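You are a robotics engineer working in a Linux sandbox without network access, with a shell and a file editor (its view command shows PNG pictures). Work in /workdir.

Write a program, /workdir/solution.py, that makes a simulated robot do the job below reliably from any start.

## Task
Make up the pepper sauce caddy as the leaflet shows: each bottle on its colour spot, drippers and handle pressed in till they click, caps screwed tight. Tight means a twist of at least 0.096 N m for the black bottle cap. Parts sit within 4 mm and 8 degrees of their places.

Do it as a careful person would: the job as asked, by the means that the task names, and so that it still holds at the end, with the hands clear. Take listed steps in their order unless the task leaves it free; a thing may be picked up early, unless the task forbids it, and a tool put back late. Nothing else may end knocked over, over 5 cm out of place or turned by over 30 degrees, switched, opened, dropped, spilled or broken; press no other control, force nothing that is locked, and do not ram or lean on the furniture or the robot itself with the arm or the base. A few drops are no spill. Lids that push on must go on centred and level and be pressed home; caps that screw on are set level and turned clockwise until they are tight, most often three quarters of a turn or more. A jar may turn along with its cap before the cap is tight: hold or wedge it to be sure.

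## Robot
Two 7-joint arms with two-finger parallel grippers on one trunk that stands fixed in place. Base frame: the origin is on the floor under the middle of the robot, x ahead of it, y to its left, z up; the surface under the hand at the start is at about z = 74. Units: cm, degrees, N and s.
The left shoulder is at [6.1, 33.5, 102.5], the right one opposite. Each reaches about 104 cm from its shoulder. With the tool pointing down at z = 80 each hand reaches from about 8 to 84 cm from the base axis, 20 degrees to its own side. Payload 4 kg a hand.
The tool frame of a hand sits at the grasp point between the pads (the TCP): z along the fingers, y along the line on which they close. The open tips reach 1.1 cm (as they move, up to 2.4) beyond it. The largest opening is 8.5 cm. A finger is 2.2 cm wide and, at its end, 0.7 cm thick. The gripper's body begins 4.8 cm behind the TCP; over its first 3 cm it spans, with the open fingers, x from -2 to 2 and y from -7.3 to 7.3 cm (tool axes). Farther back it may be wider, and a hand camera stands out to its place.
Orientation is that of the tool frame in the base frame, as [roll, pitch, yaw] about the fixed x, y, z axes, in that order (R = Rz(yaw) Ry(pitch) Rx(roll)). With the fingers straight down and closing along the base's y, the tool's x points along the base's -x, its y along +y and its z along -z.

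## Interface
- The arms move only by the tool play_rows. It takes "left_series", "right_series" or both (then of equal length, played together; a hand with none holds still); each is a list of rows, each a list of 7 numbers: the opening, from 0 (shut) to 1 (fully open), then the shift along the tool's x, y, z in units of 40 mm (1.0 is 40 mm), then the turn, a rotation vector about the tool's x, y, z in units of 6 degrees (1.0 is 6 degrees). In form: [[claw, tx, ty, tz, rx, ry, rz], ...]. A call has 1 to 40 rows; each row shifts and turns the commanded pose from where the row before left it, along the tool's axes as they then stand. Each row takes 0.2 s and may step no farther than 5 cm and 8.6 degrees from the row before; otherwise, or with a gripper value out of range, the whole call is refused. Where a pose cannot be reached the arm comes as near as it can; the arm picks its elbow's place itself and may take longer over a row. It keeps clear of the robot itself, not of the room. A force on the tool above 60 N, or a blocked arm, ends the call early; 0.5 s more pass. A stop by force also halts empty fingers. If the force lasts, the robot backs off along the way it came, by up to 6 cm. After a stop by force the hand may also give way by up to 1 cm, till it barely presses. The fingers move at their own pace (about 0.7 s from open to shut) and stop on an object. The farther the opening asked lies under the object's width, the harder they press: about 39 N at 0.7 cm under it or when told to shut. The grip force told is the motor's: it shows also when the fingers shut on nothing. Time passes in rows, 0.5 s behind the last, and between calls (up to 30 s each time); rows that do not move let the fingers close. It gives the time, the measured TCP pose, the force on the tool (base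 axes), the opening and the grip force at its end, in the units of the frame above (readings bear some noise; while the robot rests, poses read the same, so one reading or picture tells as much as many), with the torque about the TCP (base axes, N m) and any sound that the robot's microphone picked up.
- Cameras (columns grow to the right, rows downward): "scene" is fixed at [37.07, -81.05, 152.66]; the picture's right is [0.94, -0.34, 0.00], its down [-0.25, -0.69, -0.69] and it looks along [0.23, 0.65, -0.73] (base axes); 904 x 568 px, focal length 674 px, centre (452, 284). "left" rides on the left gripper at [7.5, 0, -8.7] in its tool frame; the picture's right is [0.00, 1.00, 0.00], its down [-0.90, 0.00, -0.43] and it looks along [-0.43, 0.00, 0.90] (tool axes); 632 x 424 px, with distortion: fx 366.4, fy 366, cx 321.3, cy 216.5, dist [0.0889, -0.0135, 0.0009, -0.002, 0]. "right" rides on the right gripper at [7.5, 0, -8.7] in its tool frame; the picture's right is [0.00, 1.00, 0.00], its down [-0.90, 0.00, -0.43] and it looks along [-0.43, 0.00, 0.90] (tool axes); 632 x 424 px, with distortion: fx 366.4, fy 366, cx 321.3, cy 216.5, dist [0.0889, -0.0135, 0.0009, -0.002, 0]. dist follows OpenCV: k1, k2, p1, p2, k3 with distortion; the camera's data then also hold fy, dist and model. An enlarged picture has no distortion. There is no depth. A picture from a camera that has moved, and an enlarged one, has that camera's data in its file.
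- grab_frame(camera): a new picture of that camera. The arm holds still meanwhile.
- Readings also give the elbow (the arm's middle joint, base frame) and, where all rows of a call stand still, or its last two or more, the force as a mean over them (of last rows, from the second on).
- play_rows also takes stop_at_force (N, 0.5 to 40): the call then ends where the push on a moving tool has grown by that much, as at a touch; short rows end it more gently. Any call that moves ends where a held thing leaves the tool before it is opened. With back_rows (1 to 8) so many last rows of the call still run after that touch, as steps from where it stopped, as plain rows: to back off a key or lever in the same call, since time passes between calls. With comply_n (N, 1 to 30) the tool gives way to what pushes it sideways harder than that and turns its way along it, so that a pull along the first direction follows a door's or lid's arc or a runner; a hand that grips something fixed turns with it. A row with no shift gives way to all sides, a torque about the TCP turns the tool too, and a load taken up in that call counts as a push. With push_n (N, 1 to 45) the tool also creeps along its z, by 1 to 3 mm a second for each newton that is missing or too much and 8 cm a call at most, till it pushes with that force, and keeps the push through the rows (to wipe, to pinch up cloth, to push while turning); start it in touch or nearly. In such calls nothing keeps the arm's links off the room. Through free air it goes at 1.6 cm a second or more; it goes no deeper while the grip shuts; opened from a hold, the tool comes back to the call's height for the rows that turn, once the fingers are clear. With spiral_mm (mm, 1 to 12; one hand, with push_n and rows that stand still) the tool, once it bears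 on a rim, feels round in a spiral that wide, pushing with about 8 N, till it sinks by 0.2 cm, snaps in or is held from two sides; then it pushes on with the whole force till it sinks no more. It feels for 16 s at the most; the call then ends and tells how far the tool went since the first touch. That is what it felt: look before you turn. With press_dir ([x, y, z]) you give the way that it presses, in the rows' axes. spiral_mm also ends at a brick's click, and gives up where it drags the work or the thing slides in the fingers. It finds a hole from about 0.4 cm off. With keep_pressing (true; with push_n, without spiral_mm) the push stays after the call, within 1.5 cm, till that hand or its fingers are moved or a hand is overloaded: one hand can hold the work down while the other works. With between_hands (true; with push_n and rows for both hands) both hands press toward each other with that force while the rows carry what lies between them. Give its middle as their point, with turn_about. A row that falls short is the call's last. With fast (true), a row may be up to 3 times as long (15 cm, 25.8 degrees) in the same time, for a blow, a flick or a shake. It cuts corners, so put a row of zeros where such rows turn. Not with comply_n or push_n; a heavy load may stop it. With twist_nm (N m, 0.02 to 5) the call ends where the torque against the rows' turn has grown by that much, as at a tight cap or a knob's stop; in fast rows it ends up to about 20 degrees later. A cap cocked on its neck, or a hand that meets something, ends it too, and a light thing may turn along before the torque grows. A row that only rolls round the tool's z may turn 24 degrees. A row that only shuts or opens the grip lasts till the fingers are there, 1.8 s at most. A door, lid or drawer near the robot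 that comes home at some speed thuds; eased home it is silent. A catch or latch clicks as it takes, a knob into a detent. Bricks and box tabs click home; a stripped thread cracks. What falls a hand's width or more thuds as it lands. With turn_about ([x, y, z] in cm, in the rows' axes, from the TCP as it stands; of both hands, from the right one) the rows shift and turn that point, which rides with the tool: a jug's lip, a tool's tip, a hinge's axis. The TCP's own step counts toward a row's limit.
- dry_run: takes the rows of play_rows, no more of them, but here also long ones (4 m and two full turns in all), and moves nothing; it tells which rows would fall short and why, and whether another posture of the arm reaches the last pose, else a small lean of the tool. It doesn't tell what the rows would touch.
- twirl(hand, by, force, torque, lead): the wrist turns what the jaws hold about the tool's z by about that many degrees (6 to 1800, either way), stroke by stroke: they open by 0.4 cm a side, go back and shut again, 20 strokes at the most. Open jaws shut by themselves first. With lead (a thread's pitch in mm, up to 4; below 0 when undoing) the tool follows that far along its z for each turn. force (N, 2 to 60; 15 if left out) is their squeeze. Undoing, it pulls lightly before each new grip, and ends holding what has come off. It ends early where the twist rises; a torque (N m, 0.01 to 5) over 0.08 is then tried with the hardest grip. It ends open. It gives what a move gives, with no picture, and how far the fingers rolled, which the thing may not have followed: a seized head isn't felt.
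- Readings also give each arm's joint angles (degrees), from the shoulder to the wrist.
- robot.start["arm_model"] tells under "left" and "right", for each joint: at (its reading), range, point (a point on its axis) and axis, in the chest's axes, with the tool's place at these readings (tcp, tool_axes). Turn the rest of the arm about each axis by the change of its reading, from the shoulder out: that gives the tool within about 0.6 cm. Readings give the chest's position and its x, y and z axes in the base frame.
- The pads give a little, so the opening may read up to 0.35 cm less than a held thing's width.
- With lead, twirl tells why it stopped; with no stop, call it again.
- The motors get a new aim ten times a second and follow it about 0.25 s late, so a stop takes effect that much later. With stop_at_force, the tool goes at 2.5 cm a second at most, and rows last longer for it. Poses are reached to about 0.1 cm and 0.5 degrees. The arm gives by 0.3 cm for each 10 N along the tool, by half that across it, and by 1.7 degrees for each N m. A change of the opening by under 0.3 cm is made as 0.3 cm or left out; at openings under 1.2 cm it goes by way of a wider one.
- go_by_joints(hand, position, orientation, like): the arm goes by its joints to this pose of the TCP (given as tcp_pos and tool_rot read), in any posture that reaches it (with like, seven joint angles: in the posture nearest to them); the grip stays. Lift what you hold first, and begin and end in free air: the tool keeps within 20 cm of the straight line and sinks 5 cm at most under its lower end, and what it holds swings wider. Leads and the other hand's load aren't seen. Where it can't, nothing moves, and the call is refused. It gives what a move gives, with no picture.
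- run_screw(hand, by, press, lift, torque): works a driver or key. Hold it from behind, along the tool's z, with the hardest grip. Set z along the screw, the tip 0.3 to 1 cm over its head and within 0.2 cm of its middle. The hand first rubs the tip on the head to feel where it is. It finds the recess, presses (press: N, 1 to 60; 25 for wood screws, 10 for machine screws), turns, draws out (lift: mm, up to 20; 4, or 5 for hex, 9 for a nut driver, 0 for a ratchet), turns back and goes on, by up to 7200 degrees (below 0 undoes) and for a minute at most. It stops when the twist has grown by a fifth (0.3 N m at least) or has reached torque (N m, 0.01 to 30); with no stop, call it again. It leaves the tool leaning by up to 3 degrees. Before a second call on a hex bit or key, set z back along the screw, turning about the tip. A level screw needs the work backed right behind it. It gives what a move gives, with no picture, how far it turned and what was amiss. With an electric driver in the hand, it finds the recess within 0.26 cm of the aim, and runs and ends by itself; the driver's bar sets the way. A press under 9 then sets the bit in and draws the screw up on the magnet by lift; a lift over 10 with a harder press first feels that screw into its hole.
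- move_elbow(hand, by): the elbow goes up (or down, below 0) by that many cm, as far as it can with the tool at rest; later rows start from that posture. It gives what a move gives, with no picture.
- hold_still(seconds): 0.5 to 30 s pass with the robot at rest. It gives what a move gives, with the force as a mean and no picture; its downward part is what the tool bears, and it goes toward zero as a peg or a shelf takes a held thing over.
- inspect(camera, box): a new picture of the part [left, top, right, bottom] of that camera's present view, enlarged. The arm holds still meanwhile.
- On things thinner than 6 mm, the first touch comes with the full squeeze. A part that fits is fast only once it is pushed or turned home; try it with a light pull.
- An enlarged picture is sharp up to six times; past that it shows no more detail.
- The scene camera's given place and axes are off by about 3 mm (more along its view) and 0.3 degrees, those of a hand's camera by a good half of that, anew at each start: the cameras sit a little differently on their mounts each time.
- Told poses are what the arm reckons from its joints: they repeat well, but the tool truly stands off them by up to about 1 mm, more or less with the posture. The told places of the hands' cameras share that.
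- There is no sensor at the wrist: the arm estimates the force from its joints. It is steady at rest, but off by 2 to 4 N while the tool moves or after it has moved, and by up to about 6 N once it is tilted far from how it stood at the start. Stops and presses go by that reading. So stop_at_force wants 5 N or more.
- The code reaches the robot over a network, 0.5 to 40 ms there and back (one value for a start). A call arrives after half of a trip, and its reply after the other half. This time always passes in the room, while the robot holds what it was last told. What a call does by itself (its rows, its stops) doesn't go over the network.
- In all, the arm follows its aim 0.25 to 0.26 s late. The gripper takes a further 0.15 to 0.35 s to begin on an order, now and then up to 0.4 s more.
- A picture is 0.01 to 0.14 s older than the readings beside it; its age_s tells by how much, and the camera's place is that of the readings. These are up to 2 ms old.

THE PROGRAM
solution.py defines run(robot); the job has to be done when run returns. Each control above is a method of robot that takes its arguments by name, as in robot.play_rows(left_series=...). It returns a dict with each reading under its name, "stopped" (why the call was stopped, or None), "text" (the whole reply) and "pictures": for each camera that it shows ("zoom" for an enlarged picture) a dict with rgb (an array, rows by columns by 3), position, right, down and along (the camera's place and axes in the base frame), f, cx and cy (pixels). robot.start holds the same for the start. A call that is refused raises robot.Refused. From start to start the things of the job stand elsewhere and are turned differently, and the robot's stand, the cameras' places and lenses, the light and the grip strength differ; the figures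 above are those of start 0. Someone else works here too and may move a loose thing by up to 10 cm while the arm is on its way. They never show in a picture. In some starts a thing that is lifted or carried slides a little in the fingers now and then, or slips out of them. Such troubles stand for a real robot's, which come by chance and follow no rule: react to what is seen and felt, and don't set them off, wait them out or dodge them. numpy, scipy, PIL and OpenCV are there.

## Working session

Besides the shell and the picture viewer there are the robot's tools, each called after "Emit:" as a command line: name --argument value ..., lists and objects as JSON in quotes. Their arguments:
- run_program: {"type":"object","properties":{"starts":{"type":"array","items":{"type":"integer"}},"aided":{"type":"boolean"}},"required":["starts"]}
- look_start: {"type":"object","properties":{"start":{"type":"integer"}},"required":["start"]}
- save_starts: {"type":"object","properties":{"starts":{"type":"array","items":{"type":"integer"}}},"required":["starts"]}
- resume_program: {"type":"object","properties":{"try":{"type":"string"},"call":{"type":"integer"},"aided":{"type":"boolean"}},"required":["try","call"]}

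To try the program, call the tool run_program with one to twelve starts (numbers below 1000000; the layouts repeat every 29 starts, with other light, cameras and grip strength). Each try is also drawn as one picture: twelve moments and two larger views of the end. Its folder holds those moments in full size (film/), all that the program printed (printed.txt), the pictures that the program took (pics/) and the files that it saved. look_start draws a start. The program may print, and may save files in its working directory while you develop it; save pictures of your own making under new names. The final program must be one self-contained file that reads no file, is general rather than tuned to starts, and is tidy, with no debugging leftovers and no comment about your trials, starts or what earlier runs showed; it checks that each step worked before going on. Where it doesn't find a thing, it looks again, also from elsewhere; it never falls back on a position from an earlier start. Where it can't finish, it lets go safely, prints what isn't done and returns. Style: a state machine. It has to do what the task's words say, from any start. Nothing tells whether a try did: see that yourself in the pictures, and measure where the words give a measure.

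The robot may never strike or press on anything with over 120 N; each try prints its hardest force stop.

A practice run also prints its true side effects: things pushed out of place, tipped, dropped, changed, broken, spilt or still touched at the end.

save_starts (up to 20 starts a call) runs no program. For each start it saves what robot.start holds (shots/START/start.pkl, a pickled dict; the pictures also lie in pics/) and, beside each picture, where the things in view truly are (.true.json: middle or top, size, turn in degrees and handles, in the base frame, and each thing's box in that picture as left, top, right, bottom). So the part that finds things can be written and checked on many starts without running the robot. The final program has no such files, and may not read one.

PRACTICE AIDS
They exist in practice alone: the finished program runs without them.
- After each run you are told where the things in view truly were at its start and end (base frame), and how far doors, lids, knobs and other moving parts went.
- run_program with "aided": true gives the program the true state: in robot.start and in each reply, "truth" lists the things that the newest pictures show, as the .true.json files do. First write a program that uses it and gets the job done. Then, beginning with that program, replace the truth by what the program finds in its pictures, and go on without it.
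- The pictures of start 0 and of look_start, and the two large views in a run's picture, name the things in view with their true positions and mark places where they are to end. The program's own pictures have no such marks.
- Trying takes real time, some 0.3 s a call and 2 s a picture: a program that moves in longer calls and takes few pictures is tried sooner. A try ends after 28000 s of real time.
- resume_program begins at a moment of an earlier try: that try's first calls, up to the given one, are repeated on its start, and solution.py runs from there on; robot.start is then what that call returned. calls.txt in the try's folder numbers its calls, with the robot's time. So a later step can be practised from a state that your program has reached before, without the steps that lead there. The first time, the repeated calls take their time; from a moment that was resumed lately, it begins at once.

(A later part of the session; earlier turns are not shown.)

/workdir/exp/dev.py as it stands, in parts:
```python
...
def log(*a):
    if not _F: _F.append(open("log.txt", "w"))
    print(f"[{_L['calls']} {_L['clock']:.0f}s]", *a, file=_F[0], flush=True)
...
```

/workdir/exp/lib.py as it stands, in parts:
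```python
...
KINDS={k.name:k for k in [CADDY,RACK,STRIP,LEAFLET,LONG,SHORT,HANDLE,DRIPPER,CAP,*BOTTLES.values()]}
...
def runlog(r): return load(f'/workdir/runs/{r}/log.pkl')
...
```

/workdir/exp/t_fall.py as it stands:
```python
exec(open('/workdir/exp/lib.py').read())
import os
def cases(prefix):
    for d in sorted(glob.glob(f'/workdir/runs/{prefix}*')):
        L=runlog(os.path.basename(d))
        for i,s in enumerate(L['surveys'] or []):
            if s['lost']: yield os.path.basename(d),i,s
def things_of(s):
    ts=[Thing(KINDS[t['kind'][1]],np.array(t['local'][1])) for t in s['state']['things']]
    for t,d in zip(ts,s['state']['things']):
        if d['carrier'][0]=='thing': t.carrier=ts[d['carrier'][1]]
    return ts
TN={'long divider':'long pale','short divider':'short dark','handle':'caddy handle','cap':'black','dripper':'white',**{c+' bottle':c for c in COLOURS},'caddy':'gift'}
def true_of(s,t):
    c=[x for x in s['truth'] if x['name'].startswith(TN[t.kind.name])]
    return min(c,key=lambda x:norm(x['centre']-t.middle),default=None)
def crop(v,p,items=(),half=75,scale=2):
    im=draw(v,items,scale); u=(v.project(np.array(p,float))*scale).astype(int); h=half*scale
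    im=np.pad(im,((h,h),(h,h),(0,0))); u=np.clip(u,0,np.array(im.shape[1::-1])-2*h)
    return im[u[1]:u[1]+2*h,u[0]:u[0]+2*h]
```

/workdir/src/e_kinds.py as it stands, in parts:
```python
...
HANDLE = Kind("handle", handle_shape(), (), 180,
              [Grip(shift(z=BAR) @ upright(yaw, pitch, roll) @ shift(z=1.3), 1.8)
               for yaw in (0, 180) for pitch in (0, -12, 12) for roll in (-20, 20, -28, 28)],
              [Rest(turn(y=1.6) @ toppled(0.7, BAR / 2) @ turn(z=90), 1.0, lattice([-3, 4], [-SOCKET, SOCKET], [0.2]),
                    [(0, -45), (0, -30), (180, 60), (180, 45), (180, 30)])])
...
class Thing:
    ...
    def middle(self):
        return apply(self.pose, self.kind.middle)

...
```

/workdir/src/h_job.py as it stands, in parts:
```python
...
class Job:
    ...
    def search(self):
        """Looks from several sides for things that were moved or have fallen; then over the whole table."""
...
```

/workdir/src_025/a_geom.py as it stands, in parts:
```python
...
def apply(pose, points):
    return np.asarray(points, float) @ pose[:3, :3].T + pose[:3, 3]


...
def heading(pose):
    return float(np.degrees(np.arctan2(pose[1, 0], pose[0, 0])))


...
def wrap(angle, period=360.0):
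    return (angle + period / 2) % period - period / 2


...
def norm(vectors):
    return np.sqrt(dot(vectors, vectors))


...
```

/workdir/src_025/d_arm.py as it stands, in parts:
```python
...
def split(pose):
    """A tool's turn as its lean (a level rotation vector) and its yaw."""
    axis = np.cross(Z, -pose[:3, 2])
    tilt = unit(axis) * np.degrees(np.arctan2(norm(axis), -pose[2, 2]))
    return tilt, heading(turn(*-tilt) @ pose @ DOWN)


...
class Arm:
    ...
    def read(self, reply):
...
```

View /workdir/tmp/a.png

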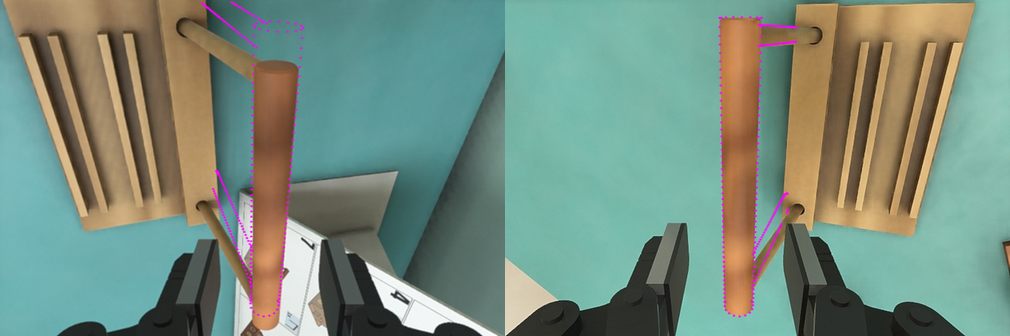

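```bash
cd /workdir; cat > tmp/v.py <<'E'
exec(open('/workdir/exp/t_fall.py').read())
import re
rows=[]
for d in sorted(glob.glob('/workdir/runs/02[5-7]*/log.txt')):
    t=open(d).read()
    for blk in re.split(r'\n(?=\[\d+ \d+s\] plan ==)',t)[1:]:
        if 'plan == cap' not in blk.split('\n')[0]: continue
        head=re.search(r': (\w+) lean (\d+)',blk)
        ld=None
        for l in blk.split('\n'):
            m=re.search(r'#(\d+) (load cap|see dripper) sup (\S+).*d\[(.*?)\]',l)
            if m:
                v=np.array(m[4].split(),float)
                if m[2]=='load cap': ld=v; li=int(m[1])
                else: sd=v; ss=m[3]
            m=re.search(r'enter left \[(.*?)\] misses (\d+)',l)
            if m:
                e=np.array(m[1].split(),float); rows.append((d.split('/')[-2],head[1],head[2],int(m[2]),e[2]>2.1,ld-sd,e,ss,li))
for r in rows:
    if r[4]: print(r)
ok=np.array([norm(r[5][:2]) for r in rows if not r[4]]); print(len(ok),np.percentile(ok,[50,75,90,100]))
for side in ('left','right'): print(side,np.mean([r[5] for r in rows if r[1]==side],0),np.std([r[5] for r in rows if r[1]==side],0))
E
python3 tmp/v.py
```

```text
('025_start145', 'right', '0', 0, np.True_, array([ 0.07, -0.01,  0.15]), array([ 0.02,  0.02,  2.26, -0.03,  0.05,  0.02]), '0.73', 57)
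('025_start147', 'right', '0', 0, np.True_, array([ 0.08, -0.01,  0.09]), array([ 0.07,  0.01,  2.27,  0.2 , -0.03,  0.34]), '0.76', 71)
('025_start152', 'right', '0', 0, np.True_, array([-0.07,  0.02, -0.01]), array([ 0.08, -0.04,  2.41, -0.07, -0.05, -0.05]), '0.69', 65)
('025_start154', 'right', '10', 0, np.True_, array([0.19, 0.04, 0.01]), array([ 0.04,  0.04,  2.41, -0.25, -0.4 , -0.13]), '0.57', 63)
('025_start156', 'right', '20', 0, np.True_, array([-0.06,  0.06,  0.08]), array([-0.  , -0.04,  2.35, -0.07,  0.21, -0.04]), '0.77', 60)
('025_start158', 'left', '0', 0, np.True_, array([-0.04, -0.13,  0.09]), array([ 0.03, -0.03,  2.33,  0.01, -0.33, -0.22]), '0.72', 53)
('026_start175', 'right', '0', 0, np.True_, array([ 0.  , -0.04,  0.04]), array([ 0.08,  0.05,  2.35, -0.05, -0.51,  0.11]), '0.70', 54)
('026_start175', 'right', '10', 0, np.True_, array([-2.16, -0.15, -0.01]), array([ 0.02,  0.03,  2.41,  0.14, -0.12,  0.12]), '0.50', 65)
('026_start181', 'right', '10', 0, np.True_, array([ 0.01, -0.08,  0.15]), array([ 0.04,  0.01,  2.22, -0.13, -0.23, -0.29]), '0.74', 63)
('026_start185', 'right', '0', 0, np.True_, array([0.1 , 0.01, 0.09]), array([ 0.05,  0.01,  2.33, -0.21, -0.02, -0.16]), '0.74', 49)
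('026_start185', 'right', '20', 0, np.True_, array([-0.04,  0.18,  0.01]), array([ 0.02,  0.06,  2.36, -0.04,  0.1 ,  0.01]), '0.73', 63)
('026_start185', 'right', '20', 1, np.True_, array([-0.07,  0.22,  0.08]), array([ 0.01,  0.03,  2.31, -0.22,  0.37, -0.12]), '0.71', 65)
('026_start185', 'right', '20', 2, np.True_, array([-0.01,  0.21,  0.06]), array([ 0.05, -0.03,  2.36, -0.24, -0.1 , -0.11]), '0.71', 67)
('027_start205', 'right', '0', 0, np.True_, array([0.11, 0.01, 0.04]), array([ 0.06,  0.02,  2.33,  0.31,  0.01, -0.17]), '0.75', 67)
('027_start206', 'right', '0', 0, np.True_, array([0.12, 0.03, 0.05]), array([ 0.05, -0.04,  2.29,  0.22, -0.03,  0.1 ]), '0.79', 58)
('027_start210', 'right', '0', 0, np.True_, array([0.01, 0.14, 0.08]), array([0.07, 0.01, 2.37, 0.4 , 0.03, 0.09]), '0.79', 49)
('027_start210', 'right', '0', 0, np.True_, array([ 0.04, -0.08, -0.02]), array([0.05, 0.02, 2.37, 0.14, 0.02, 0.  ]), '0.84', 56)
('027_start210', 'right', '10', 0, np.True_, array([0.09, 0.01, 0.01]), array([ 0.03,  0.07,  2.36, -0.18,  0.04,  0.04]), '0.75', 68)
('027_start213', 'right', '0', 0, np.True_, array([0.08, 0.  , 0.05]), array([ 0.09,  0.02,  2.4 , -0.04, -0.07,  0.04]), '0.81', 53)
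('027_start213', 'right', '0', 0, np.True_, array([ 0.09, -0.05,  0.07]), array([ 0.04, -0.05,  2.39, -0.23, -0.26,  0.02]), '0.77', 65)
('027_start216', 'right', '0', 0, np.True_, array([0.07, 0.08, 0.  ]), array([ 0.06,  0.03,  2.35,  0.24, -0.22,  0.12]), '0.80', 43)
120 [0.08 0.1  0.13 0.18]
left [ 0.03 -0.06  0.03] [0.06 0.04 0.05]
right [0.02 0.01 0.01] [0.2  0.07 0.06]
```

```bash
cd /workdir; cat > exp/t_false.py <<'E'
exec(open('/workdir/exp/t_fall.py').read())
import collections
N=collections.Counter(); S=collections.defaultdict(list)
for pre in sys.argv[1:]:
 for d in sorted(glob.glob(f'/workdir/runs/{pre}*/log.pkl')):
  r=d.split('/')[-2]; L=runlog(r)
  for i,f in enumerate(L['fits']):
    k=KINDS[f['kind']]; m=apply(f['after'],k.middle)
    c=[t for t in f['truth'] if t['name'].startswith(TN.get(k.name,'zz'))]
    if not c: continue
    t=min(c,key=lambda t:norm(t['centre']-m)); d_=t['centre']-m
    if k is HANDLE: d_=d_-f['after'][:3,2]*(7.95-k.middle[2])
    e=norm(d_); key=(f['state'],f['tag'],k.name.split()[-1]); N[key]+=1
    ye=abs(wrap(t['yaw']-heading(f['after']),k.period if k.period!=180 else 90)) if k.period and t['tilt']<20 else 0
    te=abs(np.degrees(np.arccos(np.clip(f['after'][2,2],-1,1)))-t['tilt'])
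    if e<.45: S[key].append(f['support'])
    if f['support']>.4 and (e>.45 or ye>4 or te>4): print(r,i,*key,f"sup {f['support']:.2f} d{d_} yaw{ye:.0f} tilt{te:.0f}")
for k in sorted(N): print(k,N[k],np.sort(S[k])[:4])
E
python3 exp/t_false.py 025 026 027
```

```text
025_start145 74 aim see caddy sup 0.45 d[0.6  0.87 0.05] yaw0 tilt0
025_start145 76 aim see caddy sup 0.43 d[0.56 0.82 0.05] yaw0 tilt0
025_start147 11 aim load divider sup 0.61 d[ 0.24  0.26 -0.25] yaw0 tilt6
025_start153 67 aim see dripper sup 0.44 d[1.6  0.8  0.03] yaw0 tilt0
026_start174 72 aim see caddy sup 0.52 d[0.07 1.   0.06] yaw0 tilt0
026_start174 74 aim see caddy sup 0.46 d[0.07 1.02 0.04] yaw0 tilt0
026_start175 61 aim see dripper sup 0.44 d[1.49 1.95 0.03] yaw0 tilt0
026_start175 67 aim see dripper sup 0.50 d[2.29 0.28 0.03] yaw0 tilt0
026_start175 69 aim see dripper sup 0.46 d[2.66 0.42 0.03] yaw0 tilt0
026_start175 70 aim see dripper sup 0.45 d[2.37 0.64 0.03] yaw0 tilt0
026_start175 72 aim see dripper sup 0.42 d[ 2.16  1.11 -0.03] yaw0 tilt0
026_start175 73 aim see dripper sup 0.43 d[ 2.56  0.87 -0.01] yaw0 tilt0
026_start175 75 aim see dripper sup 0.40 d[ 2.18  1.11 -0.03] yaw0 tilt0
026_start177 75 aim see caddy sup 0.57 d[0.33 0.76 0.02] yaw0 tilt0
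026_start177 77 aim see caddy sup 0.49 d[0.3  0.78 0.01] yaw0 tilt0
026_start179 46 aim load dripper sup 0.53 d[ 0.03  0.19 -0.06] yaw0 tilt6
027_start175 3 approach see divider sup 0.76 d[ 0.95 -0.13 -0.03] yaw0 tilt3
027_start175 9 approach see divider sup 0.51 d[0.29 0.05 0.05] yaw0 tilt4
027_start210 19 check see bottle sup 0.79 d[-0.47 -0.03  0.02] yaw0 tilt0
027_start210 20 approach see bottle sup 0.51 d[-0.45 -0.01  0.07] yaw0 tilt0
027_start210 61 check see caddy sup 0.79 d[-0.47 -0.08  0.13] yaw0 tilt0
027_start210 72 check see cap sup 0.86 d[-0.41 -0.08  0.23] yaw0 tilt0
('aim', 'load', 'bottle') 176 [0.58 0.58 0.59 0.6 ]
('aim', 'load', 'caddy') 18 [0.8  0.83 0.83 0.83]
('aim', 'load', 'cap') 150 [0.63 0.65 0.68 0.68]
('aim', 'load', 'divider') 95 [0.54 0.55 0.57 0.58]
('aim', 'load', 'dripper') 127 [0.53 0.65 0.66 0.66]
('aim', 'load', 'handle') 74 [0.54 0.58 0.59 0.6 ]
('aim', 'see', 'bottle') 123 [0.56 0.62 0.62 0.63]
('aim', 'see', 'caddy') 338 [0.12 0.17 0.18 0.2 ]
('aim', 'see', 'dripper') 177 [0.19 0.22 0.25 0.26]
('approach', 'see', 'bottle') 127 [0.54 0.58 0.58 0.6 ]
('approach', 'see', 'caddy') 18 [0.81 0.84 0.84 0.84]
('approach', 'see', 'cap') 125 [0.61 0.62 0.62 0.63]
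('approach', 'see', 'divider') 69 [0.51 0.57 0.58 0.6 ]
('approach', 'see', 'dripper') 146 [0.2  0.23 0.24 0.24]
('approach', 'see', 'handle') 30 [0.54 0.71 0.74 0.76]
('check', 'see', 'bottle') 126 [0.62 0.62 0.64 0.65]
('check', 'see', 'caddy') 46 [0.68 0.69 0.69 0.7 ]
('check', 'see', 'cap') 120 [0.64 0.68 0.69 0.69]
('check', 'see', 'divider') 68 [0.78 0.79 0.79 0.8 ]
('check', 'see', 'dripper') 127 [0.67 0.69 0.69 0.7 ]
('check', 'see', 'handle') 29 [0.67 0.69 0.71 0.71]
('enter', 'load', 'divider') 64 [0.56 0.6  0.62 0.62]
('enter', 'load', 'handle') 29 [0.63 0.63 0.64 0.67]
```

```bash
cd /workdir; ls; wc -l src/*.py; cat build.py
```

```text
build.py
exp
lg.sh
mont.py
pics
pm.py
runs
shots
sm.py
solution.py
src
src_021
src_022
src_025
start0
stats.py
tmp
    93 src/a_geom.py
   239 src/b_fit.py
   194 src/c_shapes.py
   250 src/d_arm.py
   152 src/e_kinds.py
   126 src/f_find.py
   189 src/f_lost.py
   272 src/g_plan.py
   704 src/h_job.py
  2219 total
"usage: build.py [dev files...]  -> solution.py (src/*.py, then the dev files)"
import glob,sys
parts=sorted(glob.glob('/workdir/src/[a-z]_*.py'))+sys.argv[1:]
open('/workdir/solution.py','w').write(''.join(open(p).read() for p in parts))
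compile(open('/workdir/solution.py').read(),'solution.py','exec')
```

```bash
cd /workdir; cat src/a_geom.py src/b_fit.py
```

```text
import contextlib
import copy
import functools
import itertools
import re

import cv2
import numpy as np
from scipy.spatial.transform import Rotation

# ----------------------------------------------------------------------------
# Frames (cm, degrees; poses are 4 x 4 matrices)
# ----------------------------------------------------------------------------

X, Y, Z = np.eye(3)


def frame(position=(0, 0, 0), rotation=np.eye(3)):
    pose = np.eye(4)
    pose[:3, :3], pose[:3, 3] = rotation, position
    return pose


def shift(x=0.0, y=0.0, z=0.0):
    return frame((x, y, z))


def turn(x=0.0, y=0.0, z=0.0):
    """The turn by a rotation vector given in degrees."""
    return frame(rotation=cv2.Rodrigues(np.radians([x, y, z], dtype=float))[0])


def nudge(six):
    return shift(*six[:3]) @ turn(*six[3:])


def inverse(pose):
    return frame(-pose[:3, :3].T @ pose[:3, 3], pose[:3, :3].T)


def apply(pose, points):
    return np.asarray(points, float) @ pose[:3, :3].T + pose[:3, 3]


def rotation_vector(pose):
    return Rotation.from_matrix(pose[:3, :3]).as_rotvec(degrees=True)


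def numbers_of(pose):
    return np.concatenate([pose[:3, 3], rotation_vector(pose)])


def heading(pose):
    return float(np.degrees(np.arctan2(pose[1, 0], pose[0, 0])))


def lean(pose):
    """The angle between a frame's z axis and the vertical."""
    return float(np.degrees(np.arccos(min(1.0, abs(pose[2, 2])))))


def wrap(angle, period=360.0):
    return (angle + period / 2) % period - period / 2


def dot(a, b):
    return np.einsum("...i,...i", a, b)


def norm(vectors):
    return np.sqrt(dot(vectors, vectors))


def unit(vectors):
    return vectors / np.maximum(norm(vectors), 1e-9)[..., None]


def apart(a, b):
    """The level distance between two poses."""
    return float(norm(a[:2, 3] - b[:2, 3]))


def mirrored(*values):
    return itertools.product(*[(-v, v) for v in values])


def lattice(xs, ys, zs):
    return np.array(list(itertools.product(xs, ys, zs)), float)


def circle(radius, height, count=12):
    angles = np.linspace(0, 2 * np.pi, count, endpoint=False)
    return np.stack([radius * np.cos(angles), radius * np.sin(angles), np.full(count, height)], 1)


# ----------------------------------------------------------------------------
# Shapes, pictures, and the fit of a shape's edges to pictures
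# ----------------------------------------------------------------------------

class Shape:
    """A rigid thing: the edges that show in a picture, and its solids (glass hides nothing)."""

    def __init__(self, spacing):
        self.spacing = spacing
        self.points, self.tangents = np.zeros((0, 3)), np.zeros((0, 3))
        self.rods, self.boxes, self.drums, self.glass = [], [], [], []

    def _add(self, points, tangents):
        self.points = np.vstack([self.points, points])
        self.tangents = np.vstack([self.tangents, np.broadcast_to(tangents, points.shape)])

    def _along(self, a, b):
        count = max(1, int(norm(b - a) / self.spacing))
        return a + np.outer((np.arange(count) + 1) / (count + 1), b - a)

    def line(self, *corners):
        corners = np.array(corners, float)
        for a, b in zip(corners, corners[1:]):
            self._add(self._along(a, b), unit(b - a))

    def ring(self, centre, radius, u=X, v=Y, count=12):
        count = max(count, int(2 * np.pi * radius / self.spacing))
        angles = np.linspace(0, 2 * np.pi, count, endpoint=False)[:, None]
        self._add(centre + radius * (np.cos(angles) * u + np.sin(angles) * v),
                  np.cos(angles) * v - np.sin(angles) * u)

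    def rod(self, a, b, radius):
        """The two outlines of a cylinder, which depend on where it is seen from."""
        a, b = np.array(a, float), np.array(b, float)
        self.rods.append((self._along(a, b), unit(b - a), radius))

    def box(self, a, b):
        self.boxes.append((np.minimum(a, b), np.maximum(a, b)))

    def block(self, a, b):
        """A box whose top shows its four edges."""
        self.box(a, b)
        self.line((a[0], a[1], b[2]), (b[0], a[1], b[2]), b, (a[0], b[1], b[2]), (a[0], a[1], b[2]))

    def drum(self, radius, bottom, top):
        self.drums.append((radius, bottom, top))

    def edges(self, eye):
        points, tangents = [self.points], [self.tangents]
        for axis_points, axis, radius in self.rods:
            across = eye - axis_points[0]
            across -= axis * (across @ axis)
            cosine = min(0.99, radius / max(norm(across), 1e-6))
            for side in (-1, 1):
                sideways = side * np.sqrt(1 - cosine ** 2) * np.cross(axis, unit(across))
                points.append(axis_points + radius * (cosine * unit(across) + sideways))
                tangents.append(np.broadcast_to(axis, axis_points.shape))
        return np.vstack(points), np.vstack(tangents)

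    def hides(self, points, eye, grow=-0.02):
        """Which of the points the solids hide from the eye (all in the shape's frame)."""
        ray = eye - points
        ray = np.where(np.abs(ray) < 1e-9, 1e-9, ray)
        hidden = np.zeros(len(points), bool)
        for low, high in self.boxes:
            a, b = (low - grow - points) / ray, (high + grow - points) / ray
            enter, leave = np.minimum(a, b).max(1), np.maximum(a, b).min(1)
            hidden |= np.maximum(enter, 0) < np.minimum(leave, 1)
        for radius, bottom, top in self.drums:
            a, b = (bottom - grow - points[:, 2]) / ray[:, 2], (top + grow - points[:, 2]) / ray[:, 2]
            enter, leave = np.maximum(np.minimum(a, b), 0), np.minimum(np.maximum(a, b), 1)
            nearest = -(points[:, :2] * ray[:, :2]).sum(1) / (ray[:, :2] ** 2).sum(1)
            nearest = np.minimum(np.maximum(nearest, enter), leave)
            hidden |= (enter < leave) & (norm(points[:, :2] + nearest[:, None] * ray[:, :2]) < radius + grow)
        return hidden

    def distance(self, points):
        """How far each point is from the nearest solid (below zero inside it)."""
        boxes = (np.abs(points - (low + high) / 2) - (high - low) / 2 for low, high in self.boxes)
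        drums = (np.stack([norm(points[..., :2]) - radius,
                           np.abs(points[..., 2] - (bottom + top) / 2) - (top - bottom) / 2], -1)
                 for radius, bottom, top in self.drums + self.glass)
        return functools.reduce(np.minimum, (norm(np.maximum(beyond, 0)) + np.minimum(beyond.max(-1), 0)
                                             for beyond in itertools.chain(boxes, drums)))

    def clouds(self, count=2):
        """For each solid, points on its outside."""
        angles = np.radians(np.arange(0, 360, 45))
        return ([lattice(*np.linspace(low, high, count).T) for low, high in self.boxes]
                + [np.array([(radius * np.cos(a), radius * np.sin(a), z) for a in angles for z in (bottom, top)])
                   for radius, bottom, top in self.drums + self.glass])


class View:
    """A picture with its camera's pose (x right, y down, z along) and what stands in the way."""

    def __init__(self, picture, mount=np.eye(4)):
        axes = np.array([picture[k] for k in ("right", "down", "along")], float).T
        self.told = frame(picture["position"], Rotation.from_matrix(axes).as_matrix())
        self.pose = self.told @ mount
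        self.rgb = picture["rgb"].astype(np.float32)
        self.focal = np.array([picture["f"], picture.get("fy", picture["f"])], float)
        self.centre = np.array([picture["cx"], picture["cy"]], float) - 0.5
        self.distortion = picture.get("dist")
        self.size = np.array(self.rgb.shape[1::-1])
        self.blockers = []

    @property
    def eye(self):
        return self.pose[:3, 3]

    def seen_from(self, pose):
        """The same view with its poses given in another frame."""
        view, back = copy.copy(self), inverse(pose)
        view.pose = back @ self.pose
        view.blockers = [(shape, back @ at, grow) for shape, at, grow in self.blockers]
        return view

    def project(self, points):
        local = (points - self.eye) @ self.pose[:3, :3]
        xy = np.clip(local[..., :2] / np.maximum(local[..., 2:], 1e-3), -1.6, 1.6)
        if self.distortion is not None:
            k1, k2, p1, p2, k3 = self.distortion
            x, y, r2 = xy[..., 0], xy[..., 1], np.minimum((xy ** 2).sum(-1), 2.0)
            gain = 1 + r2 * (k1 + r2 * (k2 + r2 * k3))
            xy = np.stack([x * gain + 2 * p1 * x * y + p2 * (r2 + 2 * x * x),
                           y * gain + p1 * (r2 + 2 * y * y) + 2 * p2 * x * y], -1)
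        return xy * self.focal + self.centre

    def scale(self, point):
        """Pixels per cm at a point."""
        return self.focal[0] / max(1.0, (point - self.eye) @ self.pose[:3, 2])

    def inside(self, pixels, margin=2):
        return ((pixels >= margin) & (pixels < self.size - 1 - margin)).all(-1)

    def sees(self, points, margin=2):
        seen = self.inside(self.project(points), margin)
        for shape, pose, grow in self.blockers:
            back = inverse(pose)
            seen[seen] = ~shape.hides(apply(back, points[seen]), apply(back, self.eye), grow)
        return seen

    def sample(self, pixels, image=None):
        flat = pixels.reshape(len(pixels), -1, 2).astype(np.float32)
        image = self.rgb if image is None else image
        values = cv2.remap(image, flat, None, cv2.INTER_LINEAR, borderMode=cv2.BORDER_REPLICATE)
        return values.reshape(pixels.shape[:-1] + image.shape[2:])


class EdgeProbe:
    """How strong an edge is at each distance across a shape's expected edges in one picture."""

    STEPS = 24

    def __init__(self, view, shape, pose, span):
        eye = apply(inverse(pose), view.eye)
        local, tangents = shape.edges(eye)
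        points = apply(pose, local)
        pixels = view.project(points)
        scale = view.scale(points.mean(0))
        along = (view.project(points + 0.01 * tangents @ pose[:3, :3].T) - pixels) / (0.01 * scale)
        keep = view.sees(points, 5) & ~shape.hides(local, eye) & (norm(along) > 0.2)
        self.view, self.local, self.pixels = view, local[keep], pixels[keep]
        self.count = int(keep.sum())
        self.step = max(0.5, span * scale / self.STEPS)
        self.pixel = 1 / scale
        along = unit(along[keep])
        self.normal = along[:, ::-1] * [1, -1]
        if not self.count:
            return
        across = np.arange(-self.STEPS - 6, self.STEPS + 7) * self.step
        width = np.linspace(-1, 1, 7) * min(5.0, 0.25 * shape.spacing * scale)
        grid = (self.pixels[:, None, None] + across[:, None, None] * self.normal[:, None, None]
                + width[:, None] * along[:, None, None])
        profile = view.sample(grid).mean(2)
        profile = cv2.GaussianBlur(profile, (9, 1), max(0.8, 1.0 / self.step))
        slope = norm(profile[:, 2:] - profile[:, :-2]) / (2 * min(self.step, 1.0))
        slope = slope[:, 4:-4] * 120 / (60 + profile[:, 5:-5].mean(2))
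        left, middle, right = slope[:, :-2], slope[:, 1:-1], slope[:, 2:]
        is_peak = (middle >= left) & (middle > right)
        between = 0.5 * (left - right) / np.minimum(left + right - 2 * middle, -1e-6)
        self.places = (np.arange(-self.STEPS, self.STEPS + 1) + between * is_peak) * self.step * self.pixel
        self.strength = is_peak * middle ** 2 / (middle ** 2 + 5.0 ** 2)

    def offsets(self, pose):
        """How far (cm) the edges of the shape in this pose lie across from the probed ones."""
        return ((self.view.project(apply(pose, self.local)) - self.pixels) * self.normal).sum(1) * self.pixel


def fit_edges(views, shape, pose_of, spread, tolerance=0.03, start=None):
    """Fits pose_of(numbers) to the pictures; spread is the doubt about each number.

    Gives the numbers, the share of the edges that the pictures bear out, and the numbers' doubt."""
    spread = np.array(spread, float)
    numbers = np.zeros(len(spread)) if start is None else np.array(start, float)
    trials = np.random.default_rng(0).normal(size=(1500, len(spread)))
    support, doubt = 0.0, spread
    for stage, span in enumerate((None, 6 * tolerance, 4 * tolerance)):
        pose = pose_of(numbers)
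        moved = [pose_of(numbers + step) for step in np.diag(spread * 0.01)]
        if span is None:
            corners = shape.edges(10 * Z)[0]
            reach = norm(np.hstack([apply(m, corners) - apply(pose, corners) for m in moved]))
            span = max(8 * tolerance, 200 * np.percentile(reach, 75))
        probes = [p for p in (EdgeProbe(v, shape, pose, span) for v in views) if p.count]
        if sum(p.count for p in probes) < 8:
            return numbers, 0.0, spread
        slopes = np.vstack([np.stack([p.offsets(m) * 100 for m in moved], 1) for p in probes])
        places, strength = np.vstack([p.places for p in probes]), np.vstack([p.strength for p in probes])
        sharp = np.concatenate([np.full(p.count, max(tolerance, 0.9 * p.pixel)) for p in probes])
        prior, change = numbers / spread, np.zeros(len(spread))
        if stage == 0:
            cell = np.concatenate([np.full(p.count, p.step * p.pixel) for p in probes])
            rows = np.arange(len(cell))
            for size, blur in ((1.0, 3.0), (0.4, 1.8), (0.15, 1.2)):
                field = np.pad(cv2.GaussianBlur(strength, (13, 1), blur), ((0, 0), (1, 1)))
                guesses = change + size * trials * (np.arange(len(trials)) > 0)[:, None]
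                columns = (np.rint(some @ slopes.T / cell).astype(int) + EdgeProbe.STEPS + 1
                           for some in np.split(guesses, 15))
                score = np.concatenate([field[rows, np.clip(at, 0, field.shape[1] - 1)].mean(1) for at in columns])
                change = guesses[np.argmax(score * np.exp(-0.01 * norm(prior + guesses) ** 2))]
        for widen in (2.5, 2.0, 1.5, 1.2, 1.0, 1.0):
            misses = places - (slopes @ change)[:, None]
            pull = strength * np.exp(-0.5 * (misses / (widen * sharp[:, None])) ** 2)
            best = np.arange(len(pull)), pull.argmax(1)
            weight = pull[best] / (1.5 * sharp) ** 2
            normal = slopes.T @ (slopes * weight[:, None]) + np.eye(len(spread))
            change = change + np.linalg.solve(normal, slopes.T @ (weight * misses[best]) - prior - change)
        numbers = numbers + change * spread
        support, doubt = float(pull[best].mean()), np.sqrt(np.diag(np.linalg.inv(normal))) * spread
    return numbers, support, doubt


def best_of(fits):
    """Of several (support, pose), the pose that the pictures bear out best."""
    return max(fits, key=lambda fit: fit[0])[1]
```

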